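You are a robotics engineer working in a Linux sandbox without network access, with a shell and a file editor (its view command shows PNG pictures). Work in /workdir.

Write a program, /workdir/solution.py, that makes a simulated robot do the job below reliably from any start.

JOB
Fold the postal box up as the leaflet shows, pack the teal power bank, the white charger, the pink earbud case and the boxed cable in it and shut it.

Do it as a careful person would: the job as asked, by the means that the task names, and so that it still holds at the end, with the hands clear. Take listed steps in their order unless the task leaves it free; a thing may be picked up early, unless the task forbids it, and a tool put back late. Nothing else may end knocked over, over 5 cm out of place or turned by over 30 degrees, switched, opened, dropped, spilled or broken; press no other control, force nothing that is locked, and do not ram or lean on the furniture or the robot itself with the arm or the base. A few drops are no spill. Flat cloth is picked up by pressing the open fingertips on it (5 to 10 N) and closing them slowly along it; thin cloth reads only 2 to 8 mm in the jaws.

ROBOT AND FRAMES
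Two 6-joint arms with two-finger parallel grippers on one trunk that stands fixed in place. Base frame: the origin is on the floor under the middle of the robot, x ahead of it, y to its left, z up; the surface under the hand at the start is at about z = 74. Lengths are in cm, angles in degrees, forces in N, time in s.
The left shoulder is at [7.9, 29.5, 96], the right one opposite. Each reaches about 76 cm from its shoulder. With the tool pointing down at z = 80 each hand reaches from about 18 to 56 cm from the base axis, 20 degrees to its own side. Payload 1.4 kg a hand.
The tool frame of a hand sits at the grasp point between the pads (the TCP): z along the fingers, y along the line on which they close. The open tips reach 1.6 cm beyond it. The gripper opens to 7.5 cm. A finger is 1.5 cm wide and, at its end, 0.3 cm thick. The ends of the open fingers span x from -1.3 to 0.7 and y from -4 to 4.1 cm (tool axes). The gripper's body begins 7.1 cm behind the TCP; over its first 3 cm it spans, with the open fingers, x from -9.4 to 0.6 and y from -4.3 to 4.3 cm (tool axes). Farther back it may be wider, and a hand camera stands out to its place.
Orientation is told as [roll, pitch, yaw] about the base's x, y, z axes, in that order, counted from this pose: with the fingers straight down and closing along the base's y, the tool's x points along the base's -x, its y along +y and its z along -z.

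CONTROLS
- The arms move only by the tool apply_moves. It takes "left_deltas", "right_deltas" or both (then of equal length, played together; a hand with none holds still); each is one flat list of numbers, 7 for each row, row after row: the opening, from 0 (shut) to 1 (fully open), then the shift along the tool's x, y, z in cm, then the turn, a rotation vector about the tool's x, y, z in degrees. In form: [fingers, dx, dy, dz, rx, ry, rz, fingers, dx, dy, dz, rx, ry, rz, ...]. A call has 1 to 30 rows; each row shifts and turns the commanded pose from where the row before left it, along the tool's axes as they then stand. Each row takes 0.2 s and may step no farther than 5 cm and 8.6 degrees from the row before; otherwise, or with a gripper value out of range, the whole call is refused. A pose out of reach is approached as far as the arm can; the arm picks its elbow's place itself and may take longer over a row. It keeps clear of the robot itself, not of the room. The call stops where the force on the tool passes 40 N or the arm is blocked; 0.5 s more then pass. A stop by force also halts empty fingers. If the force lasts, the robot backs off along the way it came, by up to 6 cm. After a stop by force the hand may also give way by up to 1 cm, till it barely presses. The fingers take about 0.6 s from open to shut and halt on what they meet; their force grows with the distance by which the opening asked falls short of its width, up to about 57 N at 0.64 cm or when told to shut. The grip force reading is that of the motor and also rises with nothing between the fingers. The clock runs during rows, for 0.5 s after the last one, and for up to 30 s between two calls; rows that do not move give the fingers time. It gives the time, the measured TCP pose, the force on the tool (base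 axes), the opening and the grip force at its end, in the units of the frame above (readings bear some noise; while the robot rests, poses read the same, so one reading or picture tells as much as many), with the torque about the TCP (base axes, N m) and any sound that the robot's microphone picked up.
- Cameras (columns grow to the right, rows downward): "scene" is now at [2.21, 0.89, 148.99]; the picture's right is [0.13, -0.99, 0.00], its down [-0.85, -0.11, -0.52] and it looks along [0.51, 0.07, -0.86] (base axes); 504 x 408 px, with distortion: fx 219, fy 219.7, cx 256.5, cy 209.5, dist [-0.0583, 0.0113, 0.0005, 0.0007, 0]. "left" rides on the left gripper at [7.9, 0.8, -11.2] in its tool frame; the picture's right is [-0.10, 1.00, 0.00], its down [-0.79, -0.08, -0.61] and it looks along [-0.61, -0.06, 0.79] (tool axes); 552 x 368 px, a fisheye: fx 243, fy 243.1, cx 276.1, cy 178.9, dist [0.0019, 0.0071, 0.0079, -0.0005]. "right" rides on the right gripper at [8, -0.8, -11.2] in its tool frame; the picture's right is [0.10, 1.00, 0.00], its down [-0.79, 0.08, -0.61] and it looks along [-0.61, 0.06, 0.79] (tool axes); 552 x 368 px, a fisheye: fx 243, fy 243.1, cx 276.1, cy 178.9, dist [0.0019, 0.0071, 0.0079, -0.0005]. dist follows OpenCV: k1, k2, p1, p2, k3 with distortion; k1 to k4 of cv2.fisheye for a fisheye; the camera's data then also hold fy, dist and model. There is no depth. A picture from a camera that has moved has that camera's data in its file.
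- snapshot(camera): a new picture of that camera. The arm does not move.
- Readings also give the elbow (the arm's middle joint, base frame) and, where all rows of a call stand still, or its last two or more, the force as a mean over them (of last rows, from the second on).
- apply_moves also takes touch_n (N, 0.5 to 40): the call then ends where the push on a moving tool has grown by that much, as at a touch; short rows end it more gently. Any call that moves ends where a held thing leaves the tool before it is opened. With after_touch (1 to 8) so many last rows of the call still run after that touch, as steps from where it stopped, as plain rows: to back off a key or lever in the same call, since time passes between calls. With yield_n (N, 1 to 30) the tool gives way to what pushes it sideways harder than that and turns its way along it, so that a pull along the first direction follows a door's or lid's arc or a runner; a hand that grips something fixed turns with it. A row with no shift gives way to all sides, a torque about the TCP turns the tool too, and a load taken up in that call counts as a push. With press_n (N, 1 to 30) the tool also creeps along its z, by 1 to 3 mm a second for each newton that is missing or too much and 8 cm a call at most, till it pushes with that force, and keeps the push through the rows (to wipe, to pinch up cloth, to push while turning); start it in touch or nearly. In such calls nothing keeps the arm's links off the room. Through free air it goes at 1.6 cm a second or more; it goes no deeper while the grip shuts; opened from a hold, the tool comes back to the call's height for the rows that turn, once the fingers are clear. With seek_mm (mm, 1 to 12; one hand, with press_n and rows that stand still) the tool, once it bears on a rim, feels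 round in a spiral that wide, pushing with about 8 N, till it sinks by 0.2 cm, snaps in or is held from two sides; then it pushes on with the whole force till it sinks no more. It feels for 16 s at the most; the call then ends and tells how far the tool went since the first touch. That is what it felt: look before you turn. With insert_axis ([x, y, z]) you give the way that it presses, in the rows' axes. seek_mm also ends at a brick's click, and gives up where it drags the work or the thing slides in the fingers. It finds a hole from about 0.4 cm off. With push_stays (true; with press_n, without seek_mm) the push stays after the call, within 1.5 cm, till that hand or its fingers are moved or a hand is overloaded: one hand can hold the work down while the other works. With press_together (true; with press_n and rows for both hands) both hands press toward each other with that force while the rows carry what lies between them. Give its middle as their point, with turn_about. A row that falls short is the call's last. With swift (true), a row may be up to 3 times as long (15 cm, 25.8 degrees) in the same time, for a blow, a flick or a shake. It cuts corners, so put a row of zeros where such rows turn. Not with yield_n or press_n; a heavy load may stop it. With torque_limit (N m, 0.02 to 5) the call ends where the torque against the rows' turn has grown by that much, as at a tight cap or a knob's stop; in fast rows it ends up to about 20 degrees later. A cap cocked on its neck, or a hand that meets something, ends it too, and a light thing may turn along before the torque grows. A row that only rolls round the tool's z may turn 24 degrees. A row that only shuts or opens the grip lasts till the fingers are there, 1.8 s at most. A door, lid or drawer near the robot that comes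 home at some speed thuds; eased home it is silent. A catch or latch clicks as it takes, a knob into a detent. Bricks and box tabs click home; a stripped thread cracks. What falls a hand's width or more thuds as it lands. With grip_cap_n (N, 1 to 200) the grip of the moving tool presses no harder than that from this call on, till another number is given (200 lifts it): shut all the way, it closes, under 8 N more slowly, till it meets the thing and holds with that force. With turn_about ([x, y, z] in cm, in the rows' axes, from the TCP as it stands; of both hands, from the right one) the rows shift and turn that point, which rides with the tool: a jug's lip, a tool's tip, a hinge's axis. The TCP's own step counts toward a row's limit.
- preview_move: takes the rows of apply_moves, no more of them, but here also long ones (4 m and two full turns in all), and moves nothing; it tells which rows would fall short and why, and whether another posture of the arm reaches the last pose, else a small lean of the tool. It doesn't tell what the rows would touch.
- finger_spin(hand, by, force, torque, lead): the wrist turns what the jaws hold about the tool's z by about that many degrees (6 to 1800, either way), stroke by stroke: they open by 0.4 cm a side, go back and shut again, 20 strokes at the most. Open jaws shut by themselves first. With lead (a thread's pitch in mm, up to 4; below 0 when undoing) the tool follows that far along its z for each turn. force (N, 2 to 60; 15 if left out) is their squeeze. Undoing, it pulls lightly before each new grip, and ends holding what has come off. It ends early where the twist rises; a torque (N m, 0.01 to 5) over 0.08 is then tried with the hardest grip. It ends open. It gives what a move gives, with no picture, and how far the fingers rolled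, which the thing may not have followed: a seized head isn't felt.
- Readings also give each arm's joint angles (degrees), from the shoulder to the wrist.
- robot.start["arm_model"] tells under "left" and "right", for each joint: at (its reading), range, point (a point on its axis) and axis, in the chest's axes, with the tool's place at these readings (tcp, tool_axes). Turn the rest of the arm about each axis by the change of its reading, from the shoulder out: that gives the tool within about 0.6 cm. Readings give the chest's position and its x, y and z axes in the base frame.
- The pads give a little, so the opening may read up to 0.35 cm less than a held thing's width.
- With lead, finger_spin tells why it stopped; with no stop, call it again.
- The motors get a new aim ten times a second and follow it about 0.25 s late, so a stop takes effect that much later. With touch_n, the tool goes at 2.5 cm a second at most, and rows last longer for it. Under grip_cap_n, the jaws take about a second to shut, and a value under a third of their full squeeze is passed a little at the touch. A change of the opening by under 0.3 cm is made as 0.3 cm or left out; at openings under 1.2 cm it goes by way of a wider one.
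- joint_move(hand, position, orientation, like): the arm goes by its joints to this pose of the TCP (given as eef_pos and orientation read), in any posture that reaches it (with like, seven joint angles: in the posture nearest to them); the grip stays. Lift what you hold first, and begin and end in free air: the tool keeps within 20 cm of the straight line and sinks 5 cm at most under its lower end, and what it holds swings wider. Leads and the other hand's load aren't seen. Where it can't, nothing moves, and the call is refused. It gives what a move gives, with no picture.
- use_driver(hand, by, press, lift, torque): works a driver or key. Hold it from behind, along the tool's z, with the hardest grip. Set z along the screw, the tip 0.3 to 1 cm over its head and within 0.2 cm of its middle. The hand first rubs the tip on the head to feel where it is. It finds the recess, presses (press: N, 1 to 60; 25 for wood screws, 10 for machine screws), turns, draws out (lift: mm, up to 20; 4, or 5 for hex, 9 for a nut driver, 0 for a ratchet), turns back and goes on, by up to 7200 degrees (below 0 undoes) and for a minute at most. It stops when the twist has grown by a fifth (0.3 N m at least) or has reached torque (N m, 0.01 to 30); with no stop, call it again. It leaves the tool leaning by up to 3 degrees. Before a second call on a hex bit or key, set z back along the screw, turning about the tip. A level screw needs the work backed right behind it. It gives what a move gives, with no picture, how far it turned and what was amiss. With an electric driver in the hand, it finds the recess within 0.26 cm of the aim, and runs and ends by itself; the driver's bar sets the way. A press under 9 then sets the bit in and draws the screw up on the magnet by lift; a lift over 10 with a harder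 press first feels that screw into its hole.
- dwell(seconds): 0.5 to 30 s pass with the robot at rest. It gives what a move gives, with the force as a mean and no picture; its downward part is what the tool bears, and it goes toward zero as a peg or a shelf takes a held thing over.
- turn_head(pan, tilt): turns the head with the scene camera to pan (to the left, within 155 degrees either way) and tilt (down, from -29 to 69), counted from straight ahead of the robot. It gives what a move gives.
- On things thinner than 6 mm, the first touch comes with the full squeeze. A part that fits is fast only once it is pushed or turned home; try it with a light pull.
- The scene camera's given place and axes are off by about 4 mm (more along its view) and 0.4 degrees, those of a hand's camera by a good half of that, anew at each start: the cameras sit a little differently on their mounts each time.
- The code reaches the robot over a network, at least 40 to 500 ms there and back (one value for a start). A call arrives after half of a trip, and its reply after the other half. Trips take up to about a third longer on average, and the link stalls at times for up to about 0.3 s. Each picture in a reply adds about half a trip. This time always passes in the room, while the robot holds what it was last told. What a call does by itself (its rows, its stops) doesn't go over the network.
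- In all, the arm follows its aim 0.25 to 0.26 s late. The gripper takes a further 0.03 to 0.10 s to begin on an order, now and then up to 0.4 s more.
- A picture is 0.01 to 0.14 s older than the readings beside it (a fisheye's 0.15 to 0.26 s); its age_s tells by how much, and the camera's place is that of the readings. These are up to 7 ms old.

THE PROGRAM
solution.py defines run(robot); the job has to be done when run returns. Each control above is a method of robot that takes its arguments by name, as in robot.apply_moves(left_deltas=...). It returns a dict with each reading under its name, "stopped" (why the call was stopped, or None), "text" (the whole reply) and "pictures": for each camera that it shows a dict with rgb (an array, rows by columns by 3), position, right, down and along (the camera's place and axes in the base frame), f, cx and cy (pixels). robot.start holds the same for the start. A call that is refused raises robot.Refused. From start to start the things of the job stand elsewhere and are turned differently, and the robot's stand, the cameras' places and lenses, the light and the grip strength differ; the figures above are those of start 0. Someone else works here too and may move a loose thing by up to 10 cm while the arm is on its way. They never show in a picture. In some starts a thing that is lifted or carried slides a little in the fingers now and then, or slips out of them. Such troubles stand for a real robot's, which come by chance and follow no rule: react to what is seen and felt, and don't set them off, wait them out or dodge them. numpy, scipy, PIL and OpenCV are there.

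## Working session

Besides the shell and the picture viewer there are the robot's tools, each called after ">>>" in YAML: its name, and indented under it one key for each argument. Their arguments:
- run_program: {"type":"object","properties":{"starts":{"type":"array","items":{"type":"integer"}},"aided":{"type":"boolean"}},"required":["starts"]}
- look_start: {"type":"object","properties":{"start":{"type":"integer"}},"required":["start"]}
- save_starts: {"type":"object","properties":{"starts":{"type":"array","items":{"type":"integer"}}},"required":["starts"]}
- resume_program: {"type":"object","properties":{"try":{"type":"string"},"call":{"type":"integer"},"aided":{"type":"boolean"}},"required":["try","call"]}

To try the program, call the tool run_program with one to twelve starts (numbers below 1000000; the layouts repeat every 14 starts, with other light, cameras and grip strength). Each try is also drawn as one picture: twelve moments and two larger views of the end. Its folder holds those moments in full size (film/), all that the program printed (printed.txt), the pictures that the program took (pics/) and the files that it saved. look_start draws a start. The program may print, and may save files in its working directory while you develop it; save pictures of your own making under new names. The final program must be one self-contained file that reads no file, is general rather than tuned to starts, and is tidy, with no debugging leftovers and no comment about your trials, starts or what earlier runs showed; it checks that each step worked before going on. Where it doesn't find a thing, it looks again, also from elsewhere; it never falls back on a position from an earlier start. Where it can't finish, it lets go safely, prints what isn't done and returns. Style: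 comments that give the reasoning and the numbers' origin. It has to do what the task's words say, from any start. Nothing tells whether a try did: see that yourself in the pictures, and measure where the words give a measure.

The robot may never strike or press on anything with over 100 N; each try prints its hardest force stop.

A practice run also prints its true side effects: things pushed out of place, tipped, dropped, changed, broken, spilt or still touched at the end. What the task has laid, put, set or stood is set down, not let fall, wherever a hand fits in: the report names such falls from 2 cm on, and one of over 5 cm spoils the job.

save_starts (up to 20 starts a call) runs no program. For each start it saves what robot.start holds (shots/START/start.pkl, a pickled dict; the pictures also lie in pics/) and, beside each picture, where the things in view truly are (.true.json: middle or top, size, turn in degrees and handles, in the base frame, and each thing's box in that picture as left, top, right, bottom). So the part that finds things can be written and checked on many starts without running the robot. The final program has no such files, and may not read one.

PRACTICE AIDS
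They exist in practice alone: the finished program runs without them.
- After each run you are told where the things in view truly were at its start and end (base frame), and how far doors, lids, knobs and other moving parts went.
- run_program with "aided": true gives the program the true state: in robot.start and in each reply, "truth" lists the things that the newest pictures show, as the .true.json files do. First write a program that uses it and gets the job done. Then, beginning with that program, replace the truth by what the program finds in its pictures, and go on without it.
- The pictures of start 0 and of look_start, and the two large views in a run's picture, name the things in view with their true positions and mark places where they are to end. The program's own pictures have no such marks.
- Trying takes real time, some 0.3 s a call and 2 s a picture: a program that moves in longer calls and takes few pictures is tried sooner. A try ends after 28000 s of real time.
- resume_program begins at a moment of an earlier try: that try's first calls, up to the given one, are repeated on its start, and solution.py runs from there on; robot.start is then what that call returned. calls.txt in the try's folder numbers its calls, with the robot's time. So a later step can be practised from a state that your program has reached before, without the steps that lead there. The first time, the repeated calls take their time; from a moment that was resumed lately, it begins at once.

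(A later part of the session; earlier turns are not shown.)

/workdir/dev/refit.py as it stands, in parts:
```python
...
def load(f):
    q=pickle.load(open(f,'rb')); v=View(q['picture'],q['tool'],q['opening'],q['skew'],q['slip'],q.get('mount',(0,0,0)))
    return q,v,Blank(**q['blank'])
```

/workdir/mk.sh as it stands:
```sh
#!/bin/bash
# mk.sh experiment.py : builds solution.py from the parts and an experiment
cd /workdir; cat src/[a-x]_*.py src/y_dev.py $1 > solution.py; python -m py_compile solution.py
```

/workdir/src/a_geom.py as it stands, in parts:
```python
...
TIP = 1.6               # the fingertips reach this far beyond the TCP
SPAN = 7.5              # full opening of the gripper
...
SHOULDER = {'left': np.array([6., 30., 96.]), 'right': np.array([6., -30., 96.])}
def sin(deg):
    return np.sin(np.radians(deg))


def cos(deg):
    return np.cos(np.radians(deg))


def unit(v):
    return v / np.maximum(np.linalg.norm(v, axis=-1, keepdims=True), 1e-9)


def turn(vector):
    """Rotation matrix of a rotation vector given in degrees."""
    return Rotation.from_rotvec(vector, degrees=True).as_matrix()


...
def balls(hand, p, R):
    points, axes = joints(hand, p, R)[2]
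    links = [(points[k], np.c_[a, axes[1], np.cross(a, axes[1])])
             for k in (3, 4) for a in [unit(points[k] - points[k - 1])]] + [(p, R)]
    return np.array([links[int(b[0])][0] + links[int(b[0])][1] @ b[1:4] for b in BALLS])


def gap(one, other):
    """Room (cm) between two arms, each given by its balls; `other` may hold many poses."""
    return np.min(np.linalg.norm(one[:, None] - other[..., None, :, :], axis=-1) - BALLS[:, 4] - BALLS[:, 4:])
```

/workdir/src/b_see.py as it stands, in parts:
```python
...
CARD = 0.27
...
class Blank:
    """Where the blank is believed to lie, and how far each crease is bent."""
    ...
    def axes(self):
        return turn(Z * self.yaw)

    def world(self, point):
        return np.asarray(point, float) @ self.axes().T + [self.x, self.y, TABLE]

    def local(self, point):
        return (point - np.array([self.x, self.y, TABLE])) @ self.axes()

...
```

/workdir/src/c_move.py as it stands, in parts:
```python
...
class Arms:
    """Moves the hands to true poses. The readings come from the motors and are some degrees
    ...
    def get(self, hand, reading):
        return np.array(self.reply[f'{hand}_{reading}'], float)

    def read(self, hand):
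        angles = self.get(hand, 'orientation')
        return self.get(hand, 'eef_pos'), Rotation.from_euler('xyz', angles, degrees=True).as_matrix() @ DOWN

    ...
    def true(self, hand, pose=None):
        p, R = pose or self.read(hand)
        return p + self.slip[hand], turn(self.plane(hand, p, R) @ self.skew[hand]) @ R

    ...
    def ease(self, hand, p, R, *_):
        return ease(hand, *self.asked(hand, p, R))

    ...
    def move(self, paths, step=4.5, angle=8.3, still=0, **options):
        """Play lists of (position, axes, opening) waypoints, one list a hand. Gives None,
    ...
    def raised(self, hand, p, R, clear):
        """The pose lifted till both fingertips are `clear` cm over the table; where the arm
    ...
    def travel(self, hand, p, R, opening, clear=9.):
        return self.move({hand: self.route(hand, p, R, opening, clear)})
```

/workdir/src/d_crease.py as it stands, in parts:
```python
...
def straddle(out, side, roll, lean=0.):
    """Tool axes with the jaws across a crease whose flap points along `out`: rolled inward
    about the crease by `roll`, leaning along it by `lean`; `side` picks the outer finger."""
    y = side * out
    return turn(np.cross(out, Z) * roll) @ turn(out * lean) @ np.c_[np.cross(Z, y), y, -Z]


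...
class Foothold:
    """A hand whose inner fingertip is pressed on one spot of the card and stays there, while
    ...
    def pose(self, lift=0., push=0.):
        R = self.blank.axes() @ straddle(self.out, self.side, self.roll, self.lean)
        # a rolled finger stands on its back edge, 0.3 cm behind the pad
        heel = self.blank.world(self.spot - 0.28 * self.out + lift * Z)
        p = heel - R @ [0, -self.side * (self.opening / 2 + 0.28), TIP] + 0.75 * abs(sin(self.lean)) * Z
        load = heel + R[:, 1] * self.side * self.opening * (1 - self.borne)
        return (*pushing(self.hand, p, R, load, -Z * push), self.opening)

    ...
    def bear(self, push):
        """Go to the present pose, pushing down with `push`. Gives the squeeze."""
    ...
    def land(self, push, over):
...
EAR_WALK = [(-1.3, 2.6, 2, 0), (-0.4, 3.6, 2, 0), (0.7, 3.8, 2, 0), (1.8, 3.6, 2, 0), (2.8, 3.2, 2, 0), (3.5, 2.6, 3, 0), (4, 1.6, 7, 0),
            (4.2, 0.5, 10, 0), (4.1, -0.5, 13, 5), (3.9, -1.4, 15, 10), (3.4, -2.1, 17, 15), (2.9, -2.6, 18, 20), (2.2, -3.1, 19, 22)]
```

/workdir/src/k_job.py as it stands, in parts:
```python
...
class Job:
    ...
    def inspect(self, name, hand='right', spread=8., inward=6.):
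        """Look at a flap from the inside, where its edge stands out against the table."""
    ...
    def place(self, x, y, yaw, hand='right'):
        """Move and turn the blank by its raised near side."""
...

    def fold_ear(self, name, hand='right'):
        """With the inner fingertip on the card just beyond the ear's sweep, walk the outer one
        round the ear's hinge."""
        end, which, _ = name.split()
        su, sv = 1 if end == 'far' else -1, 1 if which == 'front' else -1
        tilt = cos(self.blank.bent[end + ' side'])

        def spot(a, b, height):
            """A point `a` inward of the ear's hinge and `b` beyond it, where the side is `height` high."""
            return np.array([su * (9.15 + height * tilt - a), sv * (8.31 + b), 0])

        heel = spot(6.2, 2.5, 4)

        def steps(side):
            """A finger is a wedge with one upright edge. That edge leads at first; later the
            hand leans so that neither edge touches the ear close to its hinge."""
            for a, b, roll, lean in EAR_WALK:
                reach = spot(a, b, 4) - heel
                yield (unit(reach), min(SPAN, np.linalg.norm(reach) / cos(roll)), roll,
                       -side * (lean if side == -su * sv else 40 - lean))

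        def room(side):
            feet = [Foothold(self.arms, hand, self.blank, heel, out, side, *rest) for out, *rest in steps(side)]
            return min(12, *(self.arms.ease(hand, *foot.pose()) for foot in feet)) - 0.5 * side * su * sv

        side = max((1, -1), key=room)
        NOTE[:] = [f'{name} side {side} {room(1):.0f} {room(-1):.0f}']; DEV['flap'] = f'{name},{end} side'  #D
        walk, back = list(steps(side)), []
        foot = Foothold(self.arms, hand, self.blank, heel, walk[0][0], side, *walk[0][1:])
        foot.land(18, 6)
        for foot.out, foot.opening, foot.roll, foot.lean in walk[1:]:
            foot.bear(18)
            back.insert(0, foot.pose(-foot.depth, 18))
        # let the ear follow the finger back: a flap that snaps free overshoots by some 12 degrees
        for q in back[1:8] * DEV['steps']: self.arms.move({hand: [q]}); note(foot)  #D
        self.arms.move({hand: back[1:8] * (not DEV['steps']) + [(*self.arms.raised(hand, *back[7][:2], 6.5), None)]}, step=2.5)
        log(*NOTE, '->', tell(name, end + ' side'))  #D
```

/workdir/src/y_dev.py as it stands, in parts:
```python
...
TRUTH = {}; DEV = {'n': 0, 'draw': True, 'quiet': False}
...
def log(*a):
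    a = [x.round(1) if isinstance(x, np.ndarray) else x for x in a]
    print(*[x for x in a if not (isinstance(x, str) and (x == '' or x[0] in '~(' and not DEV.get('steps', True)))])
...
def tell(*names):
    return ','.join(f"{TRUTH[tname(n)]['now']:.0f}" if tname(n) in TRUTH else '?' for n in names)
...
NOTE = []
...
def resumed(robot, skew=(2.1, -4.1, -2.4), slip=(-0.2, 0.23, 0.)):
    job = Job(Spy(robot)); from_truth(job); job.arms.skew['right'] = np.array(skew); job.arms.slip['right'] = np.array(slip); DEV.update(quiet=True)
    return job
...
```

```bash
cd /workdir; python - <<'E'
s=open('src/k_job.py').read()
a=s.index("    def fold_ear(")
s=s[:a]+'''    def fold_ear(self, name, ahead=0., hand='right'):
        """With the inner fingertip on the card just beyond the ear's sweep, walk the outer one
        round the ear's hinge. For an ear that is already bent, all lies `ahead` degrees on."""
        end, which, _ = name.split()
        su, sv = 1 if end == 'far' else -1, 1 if which == 'front' else -1
        tilt = cos(self.blank.bent[end + ' side'])

        def spot(a, b):
            """A point `a` inward of the ear's hinge and `b` beyond it, 4 cm up the side."""
            a, b = a * cos(ahead) + b * sin(ahead), b * cos(ahead) - a * sin(ahead)
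            return np.array([su * (9.15 + 4 * tilt - a), sv * (8.31 + b), 0])

        heel = spot(6.2, 2.5)

        def steps(side):
            """A finger is a wedge with one upright edge. That edge leads at first; later the
            hand leans so that neither edge touches the ear close to its hinge."""
            for a, b, roll, lean in EAR_WALK[2:] if ahead else EAR_WALK:
                reach = spot(a, b) - heel
                yield (unit(reach), min(SPAN, np.linalg.norm(reach) / cos(roll)), roll,
                       -side * (lean if side == -su * sv else 40 - lean))

        def room(side):
            feet = [Foothold(self.arms, hand, self.blank, heel, out, side, *rest) for out, *rest in steps(side)]
            return min(12, *(self.arms.ease(hand, *foot.pose()) for foot in feet)) - 0.5 * side * su * sv

        side = max((1, -1), key=room)
        if DEV.get('dry'): return round(room(1)), round(room(-1))  #D
        NOTE[:] = [f'{name} side {side} {room(1):.0f} {room(-1):.0f}']; DEV['flap'] = name  #D
        walk, back = list(steps(side)), []
        foot = Foothold(self.arms, hand, self.blank, heel, walk[0][0], side, *walk[0][1:])
        foot.land(18, 6)
        for foot.out, foot.opening, foot.roll, foot.lean in walk[1:]:
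            foot.bear(18)
            back.insert(0, foot.pose(-foot.depth, 18))
        # the ear follows the finger back: a flap that snaps free overshoots
        self.arms.move({hand: back[1:8] + [(*self.arms.raised(hand, *back[7][:2], 6.5), None)]}, step=2.5)
        log(*NOTE, '->', tell(name, end + ' side'))  #D
'''
open('src/k_job.py','w').write(s)
E
cat > dev/off.py <<'E'
import glob
exec(''.join(open(f).read() for f in sorted(glob.glob('/workdir/src/*.py'))))
np.set_printoptions(suppress=True,precision=1,linewidth=200,legacy='1.25')
def fake(B):
    job=Job.__new__(Job); a=Arms.__new__(Arms); job.arms=a; job.blank=B
    a.skew={h:np.zeros(3) for h in SHOULDER}; a.slip={h:np.zeros(3) for h in SHOULDER}; return job
E
cat > tmp/a.py <<'E'
exec(open('dev/off.py').read()); DEV['dry']=1
for x,y,yaw in [(39,-13,-5),(39,-13,5),(39,-13,-15),(42,-13,0),(39,-7,0),(43,-7,0),(44,-18,0),(36,-13,0)]:
    job=fake(Blank(x,y,yaw)); job.blank.bent.update({'near side':89,'far side':89})
    print(x,y,yaw,[[job.fold_ear(n,k) for k in (0,20,35)] for n in ('near back ear','far back ear')])
E
python tmp/a.py
```

```text
39 -13 -5 [[(11, -40), (-7, -25), (-18, -14)], [(7, -34), (-17, -8), (-36, 12)]]
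39 -13 5 [[(-2, -29), (-17, -15), (-27, -5)], [(12, -43), (-7, -19), (-26, 2)]]
39 -13 -15 [[(12, -53), (6, -36), (-7, -25)], [(-3, -24), (-28, 4), (-47, 12)]]
42 -13 0 [[(5, -34), (-12, -19), (-23, -8)], [(12, -39), (-11, -14), (-30, 7)]]
39 -7 0 [[(12, -45), (-1, -29), (-13, -18)], [(3, -29), (-22, -3), (-40, 12)]]
43 -7 0 [[(12, -44), (-2, -27), (-15, -15)], [(4, -30), (-20, -4), (-38, 12)]]
44 -18 0 [[(-4, -26), (-20, -11), (-30, -1)], [(12, -46), (-4, -22), (-22, -2)]]
36 -13 0 [[(4, -35), (-12, -21), (-22, -11)], [(12, -39), (-13, -13), (-32, 8)]]
```

```bash
cd /workdir; python - <<'E'
s=open('src/k_job.py').read()
a=s.index("    def fold_ear(")
s=s[:a]+'''    def fold_ear(self, name, hand='right'):
        """With the inner fingertip on the card just beyond the ear's sweep, walk the outer one
        round the ear's hinge. For an ear that is already bent, the whole figure lies further on."""
        end, which, _ = name.split()
        su, sv = 1 if end == 'far' else -1, 1 if which == 'front' else -1
        tilt, start = cos(self.blank.bent[end + ' side']), self.blank.bent[name]

        def walk(side, ahead):
            """A finger is a wedge with one upright edge. That edge leads at first; later the
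            hand leans so that neither edge touches the ear close to its hinge."""
            def spot(a, b):
                a, b = a * cos(ahead) + b * sin(ahead), b * cos(ahead) - a * sin(ahead)
                return np.array([su * (9.15 + 4 * tilt - a), sv * (8.31 + b), 0])

            angles = ahead + np.degrees(np.arctan2(*np.array(EAR_WALK)[:, :2].T))
            heel, feet = spot(6.2, 2.5), []
            for a, b, roll, lean in EAR_WALK[max(0, np.sum(angles < start - 18) - 1):np.sum(angles < 162) + 1]:
                reach = spot(a, b) - heel
                feet.append(Foothold(self.arms, hand, self.blank, heel, unit(reach), side,
                                     min(SPAN, np.linalg.norm(reach) / cos(roll)), roll,
                                     -side * (lean if side == -su * sv else 40 - lean)))
            return feet

        def room(feet):
            return min(10, *(self.arms.ease(hand, *foot.pose()) for foot in feet)) - 0.5 * feet[0].side * su * sv

        aheads = [a for a in range(25, 86, 10) if a < start + 8] or [0]
        feet = max((walk(side, ahead) for ahead in aheads for side in (1, -1)), key=room)
        if DEV.get('dry'): return round(room(feet)), feet[0].side, feet[0].spot[:2].round(1), len(feet)  #D
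        NOTE[:] = [f'{name} side {feet[0].side} {room(feet):.0f} {feet[0].spot[:2].round(1)}']; DEV['flap'] = name  #D
        foot, back = feet[0], []
        foot.land(18, 6)
        for step in feet[1:]:
            foot.out, foot.opening, foot.roll, foot.lean = step.out, step.opening, step.roll, step.lean
            foot.bear(18)
            back.insert(0, foot.pose(-foot.depth, 18))
        # the ear follows the finger back: a flap that snaps free overshoots
        back = back[1:7]
        self.arms.move({hand: back + [(*self.arms.raised(hand, *back[-1][:2], 6.5), None)]}, step=2.5)
        log(*NOTE, '->', tell(name, end + ' side'))  #D
'''
open('src/k_job.py','w').write(s)
E
cat > tmp/a.py <<'E'
exec(open('dev/off.py').read()); DEV['dry']=1
for x,y,yaw in [(39,-13,-5),(39,-13,5),(39,-13,-15),(42,-13,0),(39,-7,0),(43,-7,0),(44,-18,0),(36,-13,0)]:
    job=fake(Blank(x,y,yaw)); job.blank.bent.update({'near side':89,'far side':89,'near back ear':72,'far back ear':80})
    print(x,y,yaw,[job.fold_ear(n) for n in ('near back ear','far back ear')])
E
python tmp/a.py
```

```text
39 -13 -5 [(10, -1, array([-5.2, -3. ]), 9), (10, -1, array([ 2.7, -6.8]), 9)]
39 -13 5 [(10, -1, array([-3.6, -4.7]), 9), (10, -1, array([ 3.1, -5.7]), 9)]
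39 -13 -15 [(10, -1, array([-5.2, -3. ]), 9), (10, -1, array([ 2.5, -8. ]), 10)]
42 -13 0 [(10, -1, array([-4.3, -3.7]), 10), (10, -1, array([ 3.1, -5.7]), 9)]
39 -7 0 [(10, -1, array([-5.2, -3. ]), 9), (10, -1, array([ 2.7, -6.8]), 9)]
43 -7 0 [(10, -1, array([-5.2, -3. ]), 9), (10, -1, array([ 2.7, -6.8]), 9)]
44 -18 0 [(10, -1, array([-3.6, -4.7]), 9), (10, -1, array([ 3.1, -5.7]), 9)]
36 -13 0 [(10, -1, array([-4.3, -3.7]), 10), (10, -1, array([ 3.1, -5.7]), 9)]
```

```bash
cd /workdir; ls shots; cat > tmp/a.py <<'E'
exec(open('dev/off.py').read()); import json
for s in range(14):
    T={}
    for f in glob.glob(f'shots/{s}/pics/*.true.json'):
        t=json.load(open(f))
        for x in (t['things'] if isinstance(t,dict) else t): T[x['name']]=x
    tr=T['work tray']; out=[]
    for n in ('teal power bank','white charger','pink earbud case','boxed cable'):
        if n not in T: out.append(n[:4]+' ?'); continue
        c=np.array(T[n]['centre']); y=turn(Z*T[n]['yaw'])[:,0]; best=None
        for hand in SHOULDER:
          for sg in (1,-1):
            for roll in (0,5,-5,10,-10,15,-15,20,-20):
              for lean in (0,10,-10,20,-20,30,-30,40,-40):
                R=straddle(y,sg,roll,lean); p=c+[0,0,-.7]-TIP*R[:,2]
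                if min(ease(hand,p,R),ease(hand,p+3*Z,R))>2:
                    k=abs(roll)*10+abs(lean)+(hand=='right')*5
                    if best is None or k<best[0]: best=k,hand[0],roll,lean*sg
        out.append(f"{n[:4]} {c[0]:.0f},{c[1]:.0f} d{np.linalg.norm(c[:2]-[6,30]):.0f} {best and best[1:]}")
    print(s,tr['centre'][:2],round(tr['yaw']),T['teal power bank']['size'],' | '.join(out))
E
python tmp/a.py
```

```text
0
1
10
11
12
13
2
3
4
5
6
7
8
9
0 [52.9, 18.4] 148 [5.6, 9.2, 2.0] teal 63,12 d60 ('l', -10, -40) | whit 56,16 d52 ('l', 0, 0) | pink 50,20 d45 ('l', 0, 0) | boxe 43,24 d37 ('l', 0, 0)Traceback (most recent call last):
  File "/workdir/tmp/a.py", line 7, in <module>
    tr=T['work tray']; out=[]
       ~^^^^^^^^^^^^^
KeyError: 'work tray'
```

View /workdir/tmp/all0.png

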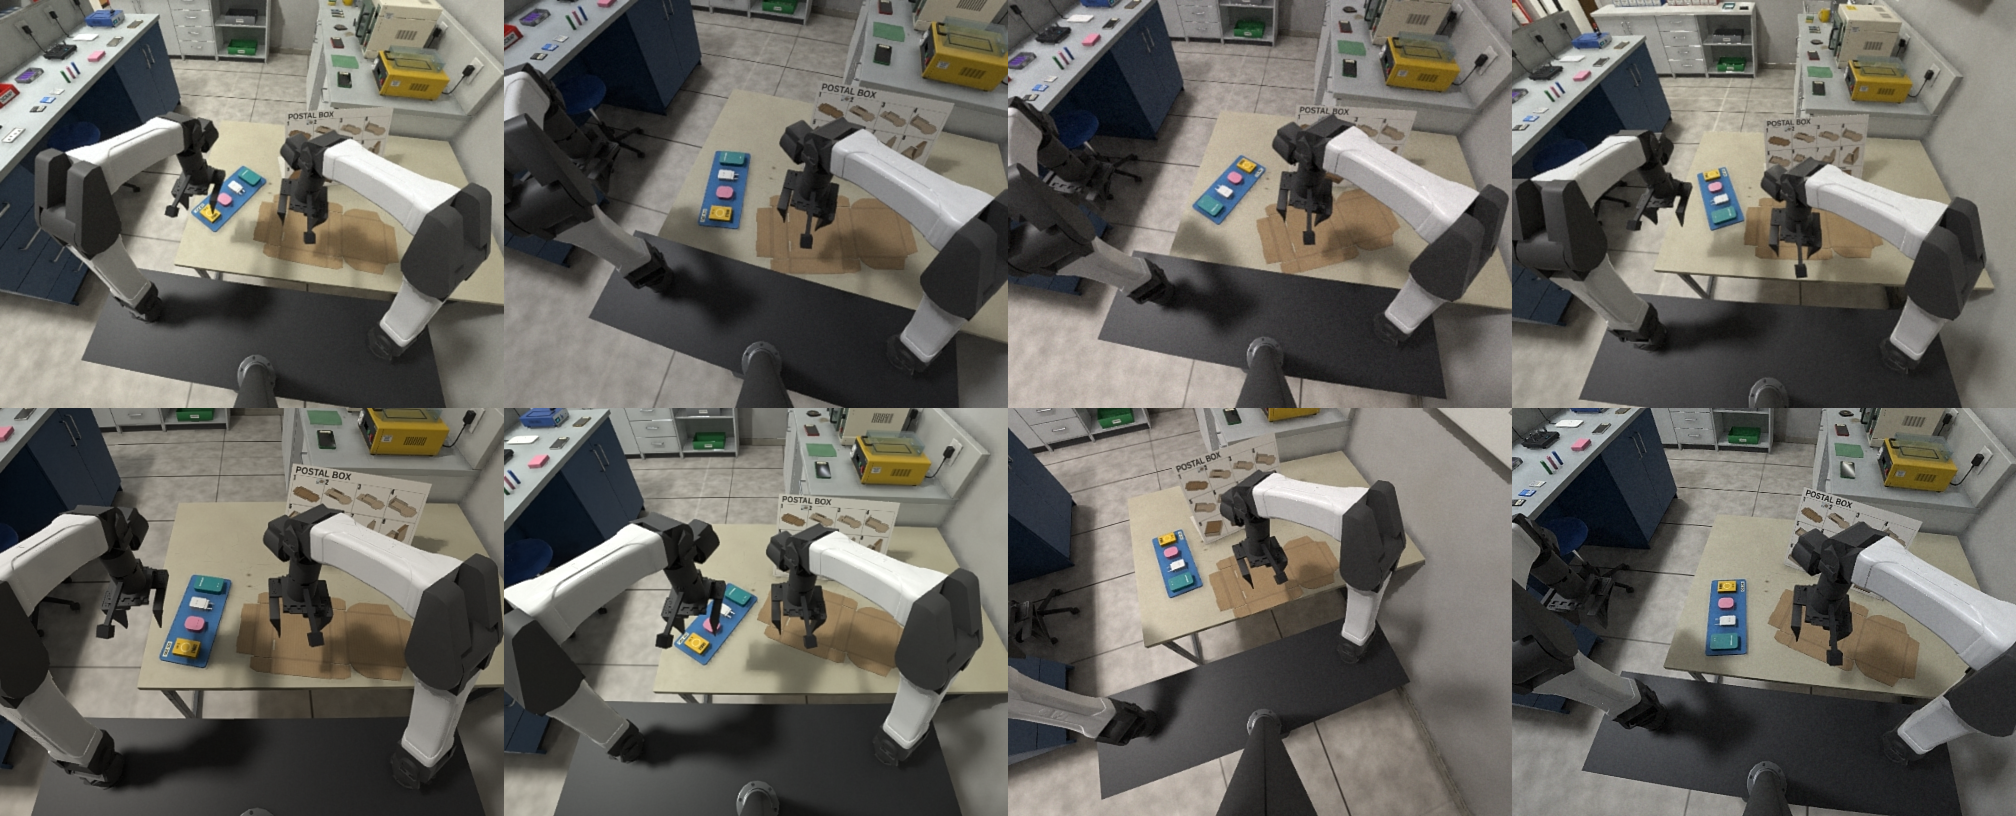

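```bash
cd /workdir; sed -i "s/    tr=T\['work tray'\]; out=\[\]/    tr=T.get('work tray',{'centre':[0,0],'yaw':0}); out=[]/; s/,T\['teal power bank'\]\['size'\],/,round(T['pink earbud case']['yaw']),/" tmp/a.py; python tmp/a.py
```

```text
0 [52.9, 18.4] 148 148 teal 63,12 d60 ('l', -10, -40) | whit 56,16 d52 ('l', 0, 0) | pink 50,20 d45 ('l', 0, 0) | boxe 43,24 d37 ('l', 0, 0)
1 [0, 0] 0 -170 teal 55,29 d49 ('l', 0, 0) | whit 47,27 d41 ('l', 0, 0) | pink 40,26 d34 ('l', 0, 0) | boxe 32,25 d27 ('l', 0, 0)
2 [0, 0] 0 -26 teal 40,28 d34 ('l', 0, 0) | whit 47,24 d41 ('l', 0, 0) | pink 54,21 d48 ('l', 0, 0) | boxe 61,17 d56 ('l', 5, 10)
3 [61.2, 25.6] 24 24 teal 50,21 d45 ('l', 0, 0) | whit 58,24 d52 ('l', 0, 0) | pink 64,27 d58 ('l', 0, 30) | boxe 72,31 d66 ('l', 20, -40)
4 [49.5, 18.2] 169 169 teal 61,16 d57 ('l', -10, 0) | whit 53,17 d49 ('l', 0, 0) | pink 46,18 d42 ('l', 0, 0) | boxe 38,20 d33 ('l', 0, 0)
5 [47.7, 14.9] 148 148 teal 58,8 d56 ('r', 0, -40) | whit 51,12 d48 ('l', 0, 0) | pink 44,16 d41 ('l', 0, 0) | boxe 38,21 d33 ('l', 0, 0)
6 [0, 0] 0 5 teal 53,15 d49 ('l', 0, 0) | whit 61,16 d57 ('l', 0, 30) | pink 68,16 d64 ('l', 20, 20) | boxe 76,17 d71 None
7 [0, 0] 0 9 teal 33,19 d29 ('l', 0, 0) | whit 40,20 d36 ('l', 0, 0) | pink 48,21 d43 ('l', 0, 0) | boxe 56,23 d50 ('l', 0, 0)
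8 [0, 0] 0 -170 teal 69,14 d65 ('l', -20, 20) | whit 61,13 d58 ('l', 0, 20) | pink 54,12 d51 ('l', 0, 10) | boxe 46,10 d44 ('l', 0, 0)
9 [49.8, 19.9] 163 163 teal 61,16 d57 ('l', -10, 0) | whit 53,18 d49 ('l', 0, 0) | pink 46,21 d41 ('l', 0, 0) | boxe 39,23 d33 ('l', 0, 0)
10 [48.4, 27.2] -29 -29 teal 38,33 d32 ('l', 0, 0) | whit 45,29 d39 ('l', 0, 0) | pink 52,26 d46 ('l', 0, 0) | boxe 59,22 d53 ('l', 0, 0)
11 [0, 0] 0 178 teal 69,9 d66 None | whit 61,9 d59 ('l', -5, 30) | pink 54,10 d52 ('l', 0, 0) | boxe 46,10 d44 ('l', 0, 0)
12 [53.5, 13.9] 160 160 teal 64,10 d62 ('l', -20, -10) | whit 57,12 d54 ('l', -5, 0) | pink 50,15 d47 ('l', 0, 0) | boxe 42,17 d39 ('l', 0, 0)
13 [48.6, 24.1] 155 155 teal 59,19 d54 ('l', 0, 10) | whit 52,22 d46 ('l', 0, 0) | pink 45,25 d39 ('l', 0, 0) | boxe 38,29 d32 ('l', 0, 0)
```

```bash
cd /workdir; tail -1 runs/064_start0/calls.txt
cat > tmp/e.py <<'E'
def lidstate(job, tag=''):
    for c in ('scene', 'left', 'right'): job.robot.snapshot(camera=c)
    b = TRUTH['postal box']; a = job.arms
    log(tag, tell('back wall', 'lid', 'tuck'), '|', tell('near wing', 'far wing'), '|', tell('near back ear', 'far back ear'), job.blank.local(a.tip('right'))[1:] + [8.68, 0], a.get('right', 'ft_force').round(), b['centre'][:2], round(b['yaw'] % 360 - 180), b['tilt'])
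def run(robot):
    job = resumed(robot); a = job.arms; DEV['steps'] = False; a.skew['left'] = np.array([.9, -1., -1.6])
    job.blank.bent.update({'front wall': 89, 'wall top': 83, 'inner wall': 96, 'near front ear': 90, 'far front ear': 90})
    for n in ('near back ear', 'far back ear'):
        job.inspect(n.split()[0] + ' side', spread=0.1, inward=9); job.fold_ear(n)
    job.inspect('near side', spread=0.1); job.place(37, -8, 0)
    job.inspect('tuck', spread=0.1); B = job.blank
    foot = Foothold(a, 'left', B, (-2, 3), Y, 1, 0., -20); NOTE[:] = ['h']; foot.land(18, 7)
    def grip(th, up, w):
        S = turn(-X * th); pivot = np.array([0, -8.68, CARD / 2])
        return B.world(pivot + S @ ([-2.5, -29.8 - 0.2 * (th > 0), 3.4 + up] - pivot)), B.axes() @ S @ straddle(-Y, -1, B.bent['tuck'] - 90), w
    a.travel('right', *grip(0, 3.5, 2.5), clear=6); a.move({'right': [grip(0, 0, 2.5)]}, step=1.5); a.move({'right': [grip(0, 0, 0)]}, still=3); lidstate(job, 'grip')
    for th in (15, 30, 42): a.move({'right': [grip(t, 0, 0) for t in (th - 8, th)]}, step=1.5); lidstate(job, th)
    a.move({'right': [grip(t, 0, 0) for t in (34, 26, 20)]}, step=1.5); a.move({'right': [grip(20, 0, 3)]}, still=2); a.move({'right': [grip(20, 4, 3)]}); lidstate(job, 'free')
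    def tip(th, r, lean=45):
        R = B.axes() @ straddle(-Y, -1, -lean)
        return B.world([-2.5, -8.68 - r * cos(th), r * sin(th)]) - TIP * R[:, 2], R, 0
    a.move({'right': [tip(30, 27, 10), tip(12, 26), tip(3, 24)]}); a.move({'right': [tip(4, 18)]}, step=1.5); lidstate(job, 'under')
    for th in (30, 55, 75, 90, 100): a.move({'right': [tip(t, 18) for t in (th - 12, th)]}, step=1.5); lidstate(job, th)
    a.move({'right': [tip(t, 18) for t in (85, 70, 55, 40)] + [tip(35, 25)]}, step=2); lidstate(job, 'rest')
    a.move({'left': [foot.pose(0.3), foot.pose(7)]}); lidstate(job, 'alone')
E
./mk.sh tmp/e.py; cat > tmp/a.py <<'E'
exec(open('dev/off.py').read())
B=Blank(37,-8,0); L=balls('left',*Foothold(None,'left',B,(-2,3),Y,1,0,-20).pose()[:2])
def grip(th, up, w):
    S = turn(-X * th); pivot = np.array([0, -8.68, CARD / 2])
    return B.world(pivot + S @ ([-2.5, -29.8 - 0.2 * (th > 0), 3.4 + up] - pivot)), B.axes() @ S @ straddle(-Y, -1, 1), w
def tip(th, r, lean=45):
    R = B.axes() @ straddle(-Y, -1, -lean)
    return B.world([-2.5, -8.68 - r * cos(th), r * sin(th)]) - TIP * R[:, 2], R, 0
for q in [grip(0,0,0),grip(20,0,0),grip(42,0,0),tip(30,27,10),tip(3,24),tip(55,18),tip(100,18)]: print(q[0],round(ease('right',*q[:2])),round(gap(L,balls('right',*q[:2])),1))
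E
python tmp/a.py
```

```text
1838 1559.5 s snapshot
[ 34.5 -37.8  77.4] 55 23.6
[ 34.5 -35.6  84.5] 43 19.3
[ 34.5 -30.3  90.8] 18 9.4
[ 34.5 -40.3  89.1] 26 29.7
[ 34.5 -41.8  76.4] 20 34.2
[ 34.5 -28.1  89.9] 21 20.4
[ 34.5 -14.7  92.9] 40 10.1
```

```bash
cd /workdir; ls; wc -l src/*.py dev/*.py; cat tmp/e.py; cat mk.sh
```

```text
__pycache__
dev
mk.sh
pics
runs
shots
solution.py
src
start0
tmp
   98 src/a_geom.py
  288 src/b_see.py
  131 src/c_move.py
  194 src/d_crease.py
  146 src/k_job.py
   96 src/y_dev.py
   23 dev/cam.py
   14 dev/crop.py
   23 dev/dims.py
   45 dev/e_front.py
   27 dev/e_preview.py
   53 dev/e_twohand.py
   30 dev/ear.py
   23 dev/kin.py
   14 dev/lay.py
   27 dev/lib0.py
   90 dev/lib1.py
  147 dev/lib2.py
    6 dev/off.py
   21 dev/reach1.py
    6 dev/refit.py
   38 dev/selfc.py
   14 dev/sheet.py
   22 dev/stiff.py
   26 dev/tsee.py
 1602 total
def lidstate(job, tag=''):
    for c in ('scene', 'left', 'right'): job.robot.snapshot(camera=c)
    b = TRUTH['postal box']; a = job.arms
    log(tag, tell('back wall', 'lid', 'tuck'), '|', tell('near wing', 'far wing'), '|', tell('near back ear', 'far back ear'), job.blank.local(a.tip('right'))[1:] + [8.68, 0], a.get('right', 'ft_force').round(), b['centre'][:2], round(b['yaw'] % 360 - 180), b['tilt'])
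def run(robot):
    job = resumed(robot); a = job.arms; DEV['steps'] = False; a.skew['left'] = np.array([.9, -1., -1.6])
    job.blank.bent.update({'front wall': 89, 'wall top': 83, 'inner wall': 96, 'near front ear': 90, 'far front ear': 90})
    for n in ('near back ear', 'far back ear'):
        job.inspect(n.split()[0] + ' side', spread=0.1, inward=9); job.fold_ear(n)
    job.inspect('near side', spread=0.1); job.place(37, -8, 0)
    job.inspect('tuck', spread=0.1); B = job.blank
    foot = Foothold(a, 'left', B, (-2, 3), Y, 1, 0., -20); NOTE[:] = ['h']; foot.land(18, 7)
    def grip(th, up, w):
        S = turn(-X * th); pivot = np.array([0, -8.68, CARD / 2])
        return B.world(pivot + S @ ([-2.5, -29.8 - 0.2 * (th > 0), 3.4 + up] - pivot)), B.axes() @ S @ straddle(-Y, -1, B.bent['tuck'] - 90), w
    a.travel('right', *grip(0, 3.5, 2.5), clear=6); a.move({'right': [grip(0, 0, 2.5)]}, step=1.5); a.move({'right': [grip(0, 0, 0)]}, still=3); lidstate(job, 'grip')
    for th in (15, 30, 42): a.move({'right': [grip(t, 0, 0) for t in (th - 8, th)]}, step=1.5); lidstate(job, th)
    a.move({'right': [grip(t, 0, 0) for t in (34, 26, 20)]}, step=1.5); a.move({'right': [grip(20, 0, 3)]}, still=2); a.move({'right': [grip(20, 4, 3)]}); lidstate(job, 'free')
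    def tip(th, r, lean=45):
        R = B.axes() @ straddle(-Y, -1, -lean)
        return B.world([-2.5, -8.68 - r * cos(th), r * sin(th)]) - TIP * R[:, 2], R, 0
    a.move({'right': [tip(30, 27, 10), tip(12, 26), tip(3, 24)]}); a.move({'right': [tip(4, 18)]}, step=1.5); lidstate(job, 'under')
    for th in (30, 55, 75, 90, 100): a.move({'right': [tip(t, 18) for t in (th - 12, th)]}, step=1.5); lidstate(job, th)
    a.move({'right': [tip(t, 18) for t in (85, 70, 55, 40)] + [tip(35, 25)]}, step=2); lidstate(job, 'rest')
    a.move({'left': [foot.pose(0.3), foot.pose(7)]}); lidstate(job, 'alone')
#!/bin/bash
# mk.sh experiment.py : builds solution.py from the parts and an experiment
cd /workdir; cat src/[a-x]_*.py src/y_dev.py $1 > solution.py; python -m py_compile solution.py
```

```bash
cd /workdir; cat src/a_geom.py src/c_move.py
```

```text
import cv2
import numpy as np
from scipy import ndimage
from scipy.spatial.transform import Rotation

# ---------------------------------------------------------------- geometry

X, Y, Z = np.eye(3)
TABLE = 74.0            # height of the work surface, as the task gives it
TIP = 1.6               # the fingertips reach this far beyond the TCP
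SPAN = 7.5              # full opening of the gripper
DOWN = np.diag([-1., 1., -1.])      # tool axes at orientation [0, 0, 0]
SHOULDER = {'left': np.array([6., 30., 96.]), 'right': np.array([6., -30., 96.])}


def sin(deg):
    return np.sin(np.radians(deg))


def cos(deg):
    return np.cos(np.radians(deg))


def unit(v):
    return v / np.maximum(np.linalg.norm(v, axis=-1, keepdims=True), 1e-9)


def turn(vector):
    """Rotation matrix of a rotation vector given in degrees."""
    return Rotation.from_rotvec(vector, degrees=True).as_matrix()


def turn_of(matrix):
    return Rotation.from_matrix(matrix).as_rotvec(degrees=True)


def wrist(hand, p, R):
    """The wrist's centre, from the first joint's axis (lengths from arm_model)."""
    return p - 16.63 * R[:, 2] - 4.4 * R[:, 0] - SHOULDER[hand]


def joints(hand, p, R):
    """Joint angles for a tool pose, the reach that the arm has left (cm), and each joint's
    line as a point and an axis."""
    side = 1 if hand == 'right' else -1
    w, z = wrist(hand, p, R), R[:, 2]
    out = unit(w * [1, 1, 0])
    across = np.cross(Z, out)
    pitch = np.degrees(np.arctan2(z @ out, z[2])) % 360
    sway = np.degrees(np.arcsin(np.clip(z @ across, -1, 1)))
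    x, h = w @ out - 2 - 7.38 * sin(pitch), w[2] - 7.38 * cos(pitch)
    upper, fore, far = 26.4, 25.22, np.hypot(x, h)
    bend = np.degrees(np.arccos(np.clip((far**2 - upper**2 - fore**2) / (2 * upper * fore), -1, 1)))
    lift = np.degrees(np.arctan2(x, h) - np.arctan2(fore * sin(bend), upper + fore * cos(bend)))
    front = cos(pitch) * out - sin(pitch) * Z
    roll = np.degrees(np.arctan2(front @ R[:, 1], front @ R[:, 0]))
    angles = [side * np.degrees(np.arctan2(w[1], w[0])), lift, bend + 13.75,
              pitch - lift - bend - 13.75, 90 - side * sway, -side * roll]
    points = [0 * Z, 2 * out, (2 + upper * sin(lift)) * out + upper * cos(lift) * Z, (2 + x) * out + h * Z, w, w]
    return np.array(angles), upper + fore - far, (SHOULDER[hand] + points, np.array([Z, across, across, across, front, z]))


def pushing(hand, p, R, point, force):
    """The pose to ask for so that the soft arm stays at (p, R) while its `point` exerts `force`."""
    points, axes = joints(hand, p, R)[2]
    torques = np.sum(axes * np.cross(point - points, force), axis=1) / 100
    # degrees per N m, from the lag of the readings behind the command under load
    spins = axes * (torques * [0.16, 0.14, 0.17, 1.9, 1.9, 1.9])[:, None]
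    return p + np.radians(np.cross(spins, p - points).sum(axis=0)), turn(spins.sum(axis=0)) @ R


def ease(hand, p, R):
    """Degrees between a pose and the nearest joint limit; negative if out of reach."""
    q, spare, _ = joints(hand, p, R)
    if spare <= 0:
        return 5 * spare
    return min(np.min(q - [-148, -88, 14, -88, 2, -118]), np.min([173, 118, 175, 88, 178, 118] - q))

# Balls that stand for an arm where the robot keeps the two apart, fitted to preview_move's
# answers: link (0 forearm, 1 wrist, 2 hand), centre in that link's axes, radius.
BALLS = np.array([(0, -2.8, 5.6, 2, 1.9), (0, -8, 0, 4, 3.5), (0, 1.7, 0, -1.1, 4.7), (1, -5.4, 0, -3.1, 3.2),
                  (1, 0.4, 0, 6.7, 3.4), (1, -1.9, 0, -0.4, 3.6), (2, -4.7, 0, -15.1, 3.3), (2, -8, 0, -9.6, 2.6),
                  (2, -6.7, 5.3, -9, 1.2), (2, -6.7, -5.3, -9, 1.2), (2, -2.6, 0, -6.3, 2.8), (2, 0, 0, 0.5, 1.3),
                  (2, 8.5, 0, -12, 2), (2, 3.9, 0, -12, 1.2)])


def balls(hand, p, R):
    points, axes = joints(hand, p, R)[2]
    links = [(points[k], np.c_[a, axes[1], np.cross(a, axes[1])])
             for k in (3, 4) for a in [unit(points[k] - points[k - 1])]] + [(p, R)]
    return np.array([links[int(b[0])][0] + links[int(b[0])][1] @ b[1:4] for b in BALLS])


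def gap(one, other):
    """Room (cm) between two arms, each given by its balls; `other` may hold many poses."""
    return np.min(np.linalg.norm(one[:, None] - other[..., None, :, :], axis=-1) - BALLS[:, 4] - BALLS[:, 4:])



# ---------------------------------------------------------------- the arms

class Trouble(Exception):
    """A step that could not be done."""


class Arms:
    """Moves the hands to true poses. The readings come from the motors and are some degrees
    off, so each hand carries a correction that its camera keeps up to date."""

    def __init__(self, robot):
        self.robot, self.reply = robot, dict(robot.start)
        self.aimed = {hand: self.read(hand) for hand in SHOULDER}
        self.opening = {hand: min(self.get(hand, 'gripper_width'), SPAN) for hand in SHOULDER}
        self.skew = {hand: np.zeros(3) for hand in SHOULDER}     # in the arm's upright plane
        self.slip = {hand: np.zeros(3) for hand in SHOULDER}
        self.mounts = {hand: [] for hand in SHOULDER}

    def get(self, hand, reading):
        return np.array(self.reply[f'{hand}_{reading}'], float)

    def read(self, hand):
        angles = self.get(hand, 'orientation')
        return self.get(hand, 'eef_pos'), Rotation.from_euler('xyz', angles, degrees=True).as_matrix() @ DOWN

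    @staticmethod
    def plane(hand, p, R):
        w = wrist(hand, p, R)
        return turn(Z * np.degrees(np.arctan2(w[1], w[0])))

    def true(self, hand, pose=None):
        p, R = pose or self.read(hand)
        return p + self.slip[hand], turn(self.plane(hand, p, R) @ self.skew[hand]) @ R

    def goal(self, hand):
        """The true pose that the hand was last sent to."""
        return self.true(hand, self.aimed[hand])

    def asked(self, hand, p, R):
        """What the motors must read for the hand to be truly at a pose."""
        return p - self.slip[hand], turn(-self.plane(hand, p, R) @ self.skew[hand]) @ R

    def ease(self, hand, p, R, *_):
        return ease(hand, *self.asked(hand, p, R))

    def tip(self, hand):
        p, R = self.true(hand)
        return p + TIP * R[:, 2]

    def view(self, hand):
        self.reply.update(self.robot.dwell(seconds=0.5))    # the picture is older than its pose
        picture = self.robot.snapshot(camera=hand)['pictures'][hand]
        tool = self.read(hand)
        view = View(picture, tool, self.get(hand, 'gripper_width'),
                    self.plane(hand, *tool) @ self.skew[hand], self.slip[hand])
        mount = view.find_mount() if view.opening > SPAN - 0.2 else None
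        if mount is not None:
            self.mounts[hand].append(mount)
        if self.mounts[hand]:
            view.mount = np.median(self.mounts[hand], axis=0)
        return view

    def learn(self, hand, view):
        self.skew[hand], self.slip[hand] = self.plane(hand, *view.tool).T @ view.skew, view.slip.copy()

    def move(self, paths, step=4.5, angle=8.3, still=0, **options):
        """Play lists of (position, axes, opening) waypoints, one list a hand. Gives None,
        or why the move ended early."""
        rows = {hand: [] for hand in paths}
        for k in range(max(map(len, paths.values()))):
            legs, count = {}, 1
            for hand, path in paths.items():
                p, R, opening = path[min(k, len(path) - 1)]
                # the gripper ignores or rounds up changes under 0.3 cm
                if opening is not None and (abs(opening - self.opening[hand]) > 0.305 or opening == 0):
                    self.opening[hand] = float(np.clip(opening, 0, SPAN))
                p, R = self.asked(hand, p, R)
                legs[hand] = p - self.aimed[hand][0], turn_of(self.aimed[hand][1].T @ R)
                count = max(count, int(np.ceil(np.linalg.norm(legs[hand][0]) / step - 1e-6)),
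                            int(np.ceil(np.linalg.norm(legs[hand][1]) / angle - 1e-6)))
            for hand, (shift, spin) in legs.items():
                for _ in range(count):
                    p, R = self.aimed[hand]
                    rows[hand].append([self.opening[hand] / SPAN, *(R.T @ shift / count), *(spin / count)])
                    self.aimed[hand] = p + shift / count, R @ turn(spin / count)
        for hand in paths:
            rows[hand] += [[self.opening[hand] / SPAN, 0, 0, 0, 0, 0, 0]] * still
        for first in range(0, len(rows[hand]), 30):
            deltas = {hand + '_deltas': [float(x) for row in rows[hand][first:first + 30] for x in row] for hand in rows}
            self.reply.update(self.robot.apply_moves(**deltas, **options))
            record(self, paths)  #D
            short = [line for line in self.reply['text'].split('\n') if 'out of reach' in line]
            if self.reply['stopped'] or short:
                # the robot now counts its rows from where the hands have got to
                for hand in paths:
                    self.aimed[hand] = self.read(hand)
                stopnote(self.reply['stopped'] or short[0])  #D
                return self.reply['stopped'] or short[0]
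        return None

    def shift(self, hand, by, opening=None, **options):
        p, R = self.goal(hand)
        return self.move({hand: [(p + by, R, opening)]}, **options)

    def raised(self, hand, p, R, clear):
        """The pose lifted till both fingertips are `clear` cm over the table; where the arm
        can't do that, the hand tilts its wrist toward the shoulder."""
        tip = p + TIP * R[:, 2]
        for tilt in range(0, 61, 4):
            S = turn(-tilt * self.plane(hand, p, R)[:, 1]) @ R
            q = tip - TIP * S[:, 2] + max(0., TABLE + clear + SPAN / 2 * abs(S[2, 1]) - tip[2]) * Z
            if self.ease(hand, q, S) > 4:
                return q, S
        return q + TIP * (S[:, 2] - R[:, 2]), R

    def route(self, hand, p, R, opening, clear):
        """Waypoints to a pose that keep the fingertips `clear` cm over the table on the way."""
        ends = [self.raised(hand, *pose, clear) for pose in (self.goal(hand), (p, R))]
        path = [(*ends[0], None)]
        rolls = [joints(hand, *pose)[0][5] for pose in ends]
        if abs(rolls[0] - rolls[1]) > 100:
            # the shortest turn might run into the last joint's stop
            middle = (ends[0][0] + ends[1][0]) / 2
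            spin = np.mean(rolls) * (-1 if hand == 'right' else 1)
            path.append((*self.raised(hand, middle, self.plane(hand, middle, DOWN) @ turn(Z * spin) @ DOWN, clear), opening))
        return path + [(*ends[1], opening), (p, R, opening)]

    def travel(self, hand, p, R, opening, clear=9.):
        return self.move({hand: self.route(hand, p, R, opening, clear)})
```

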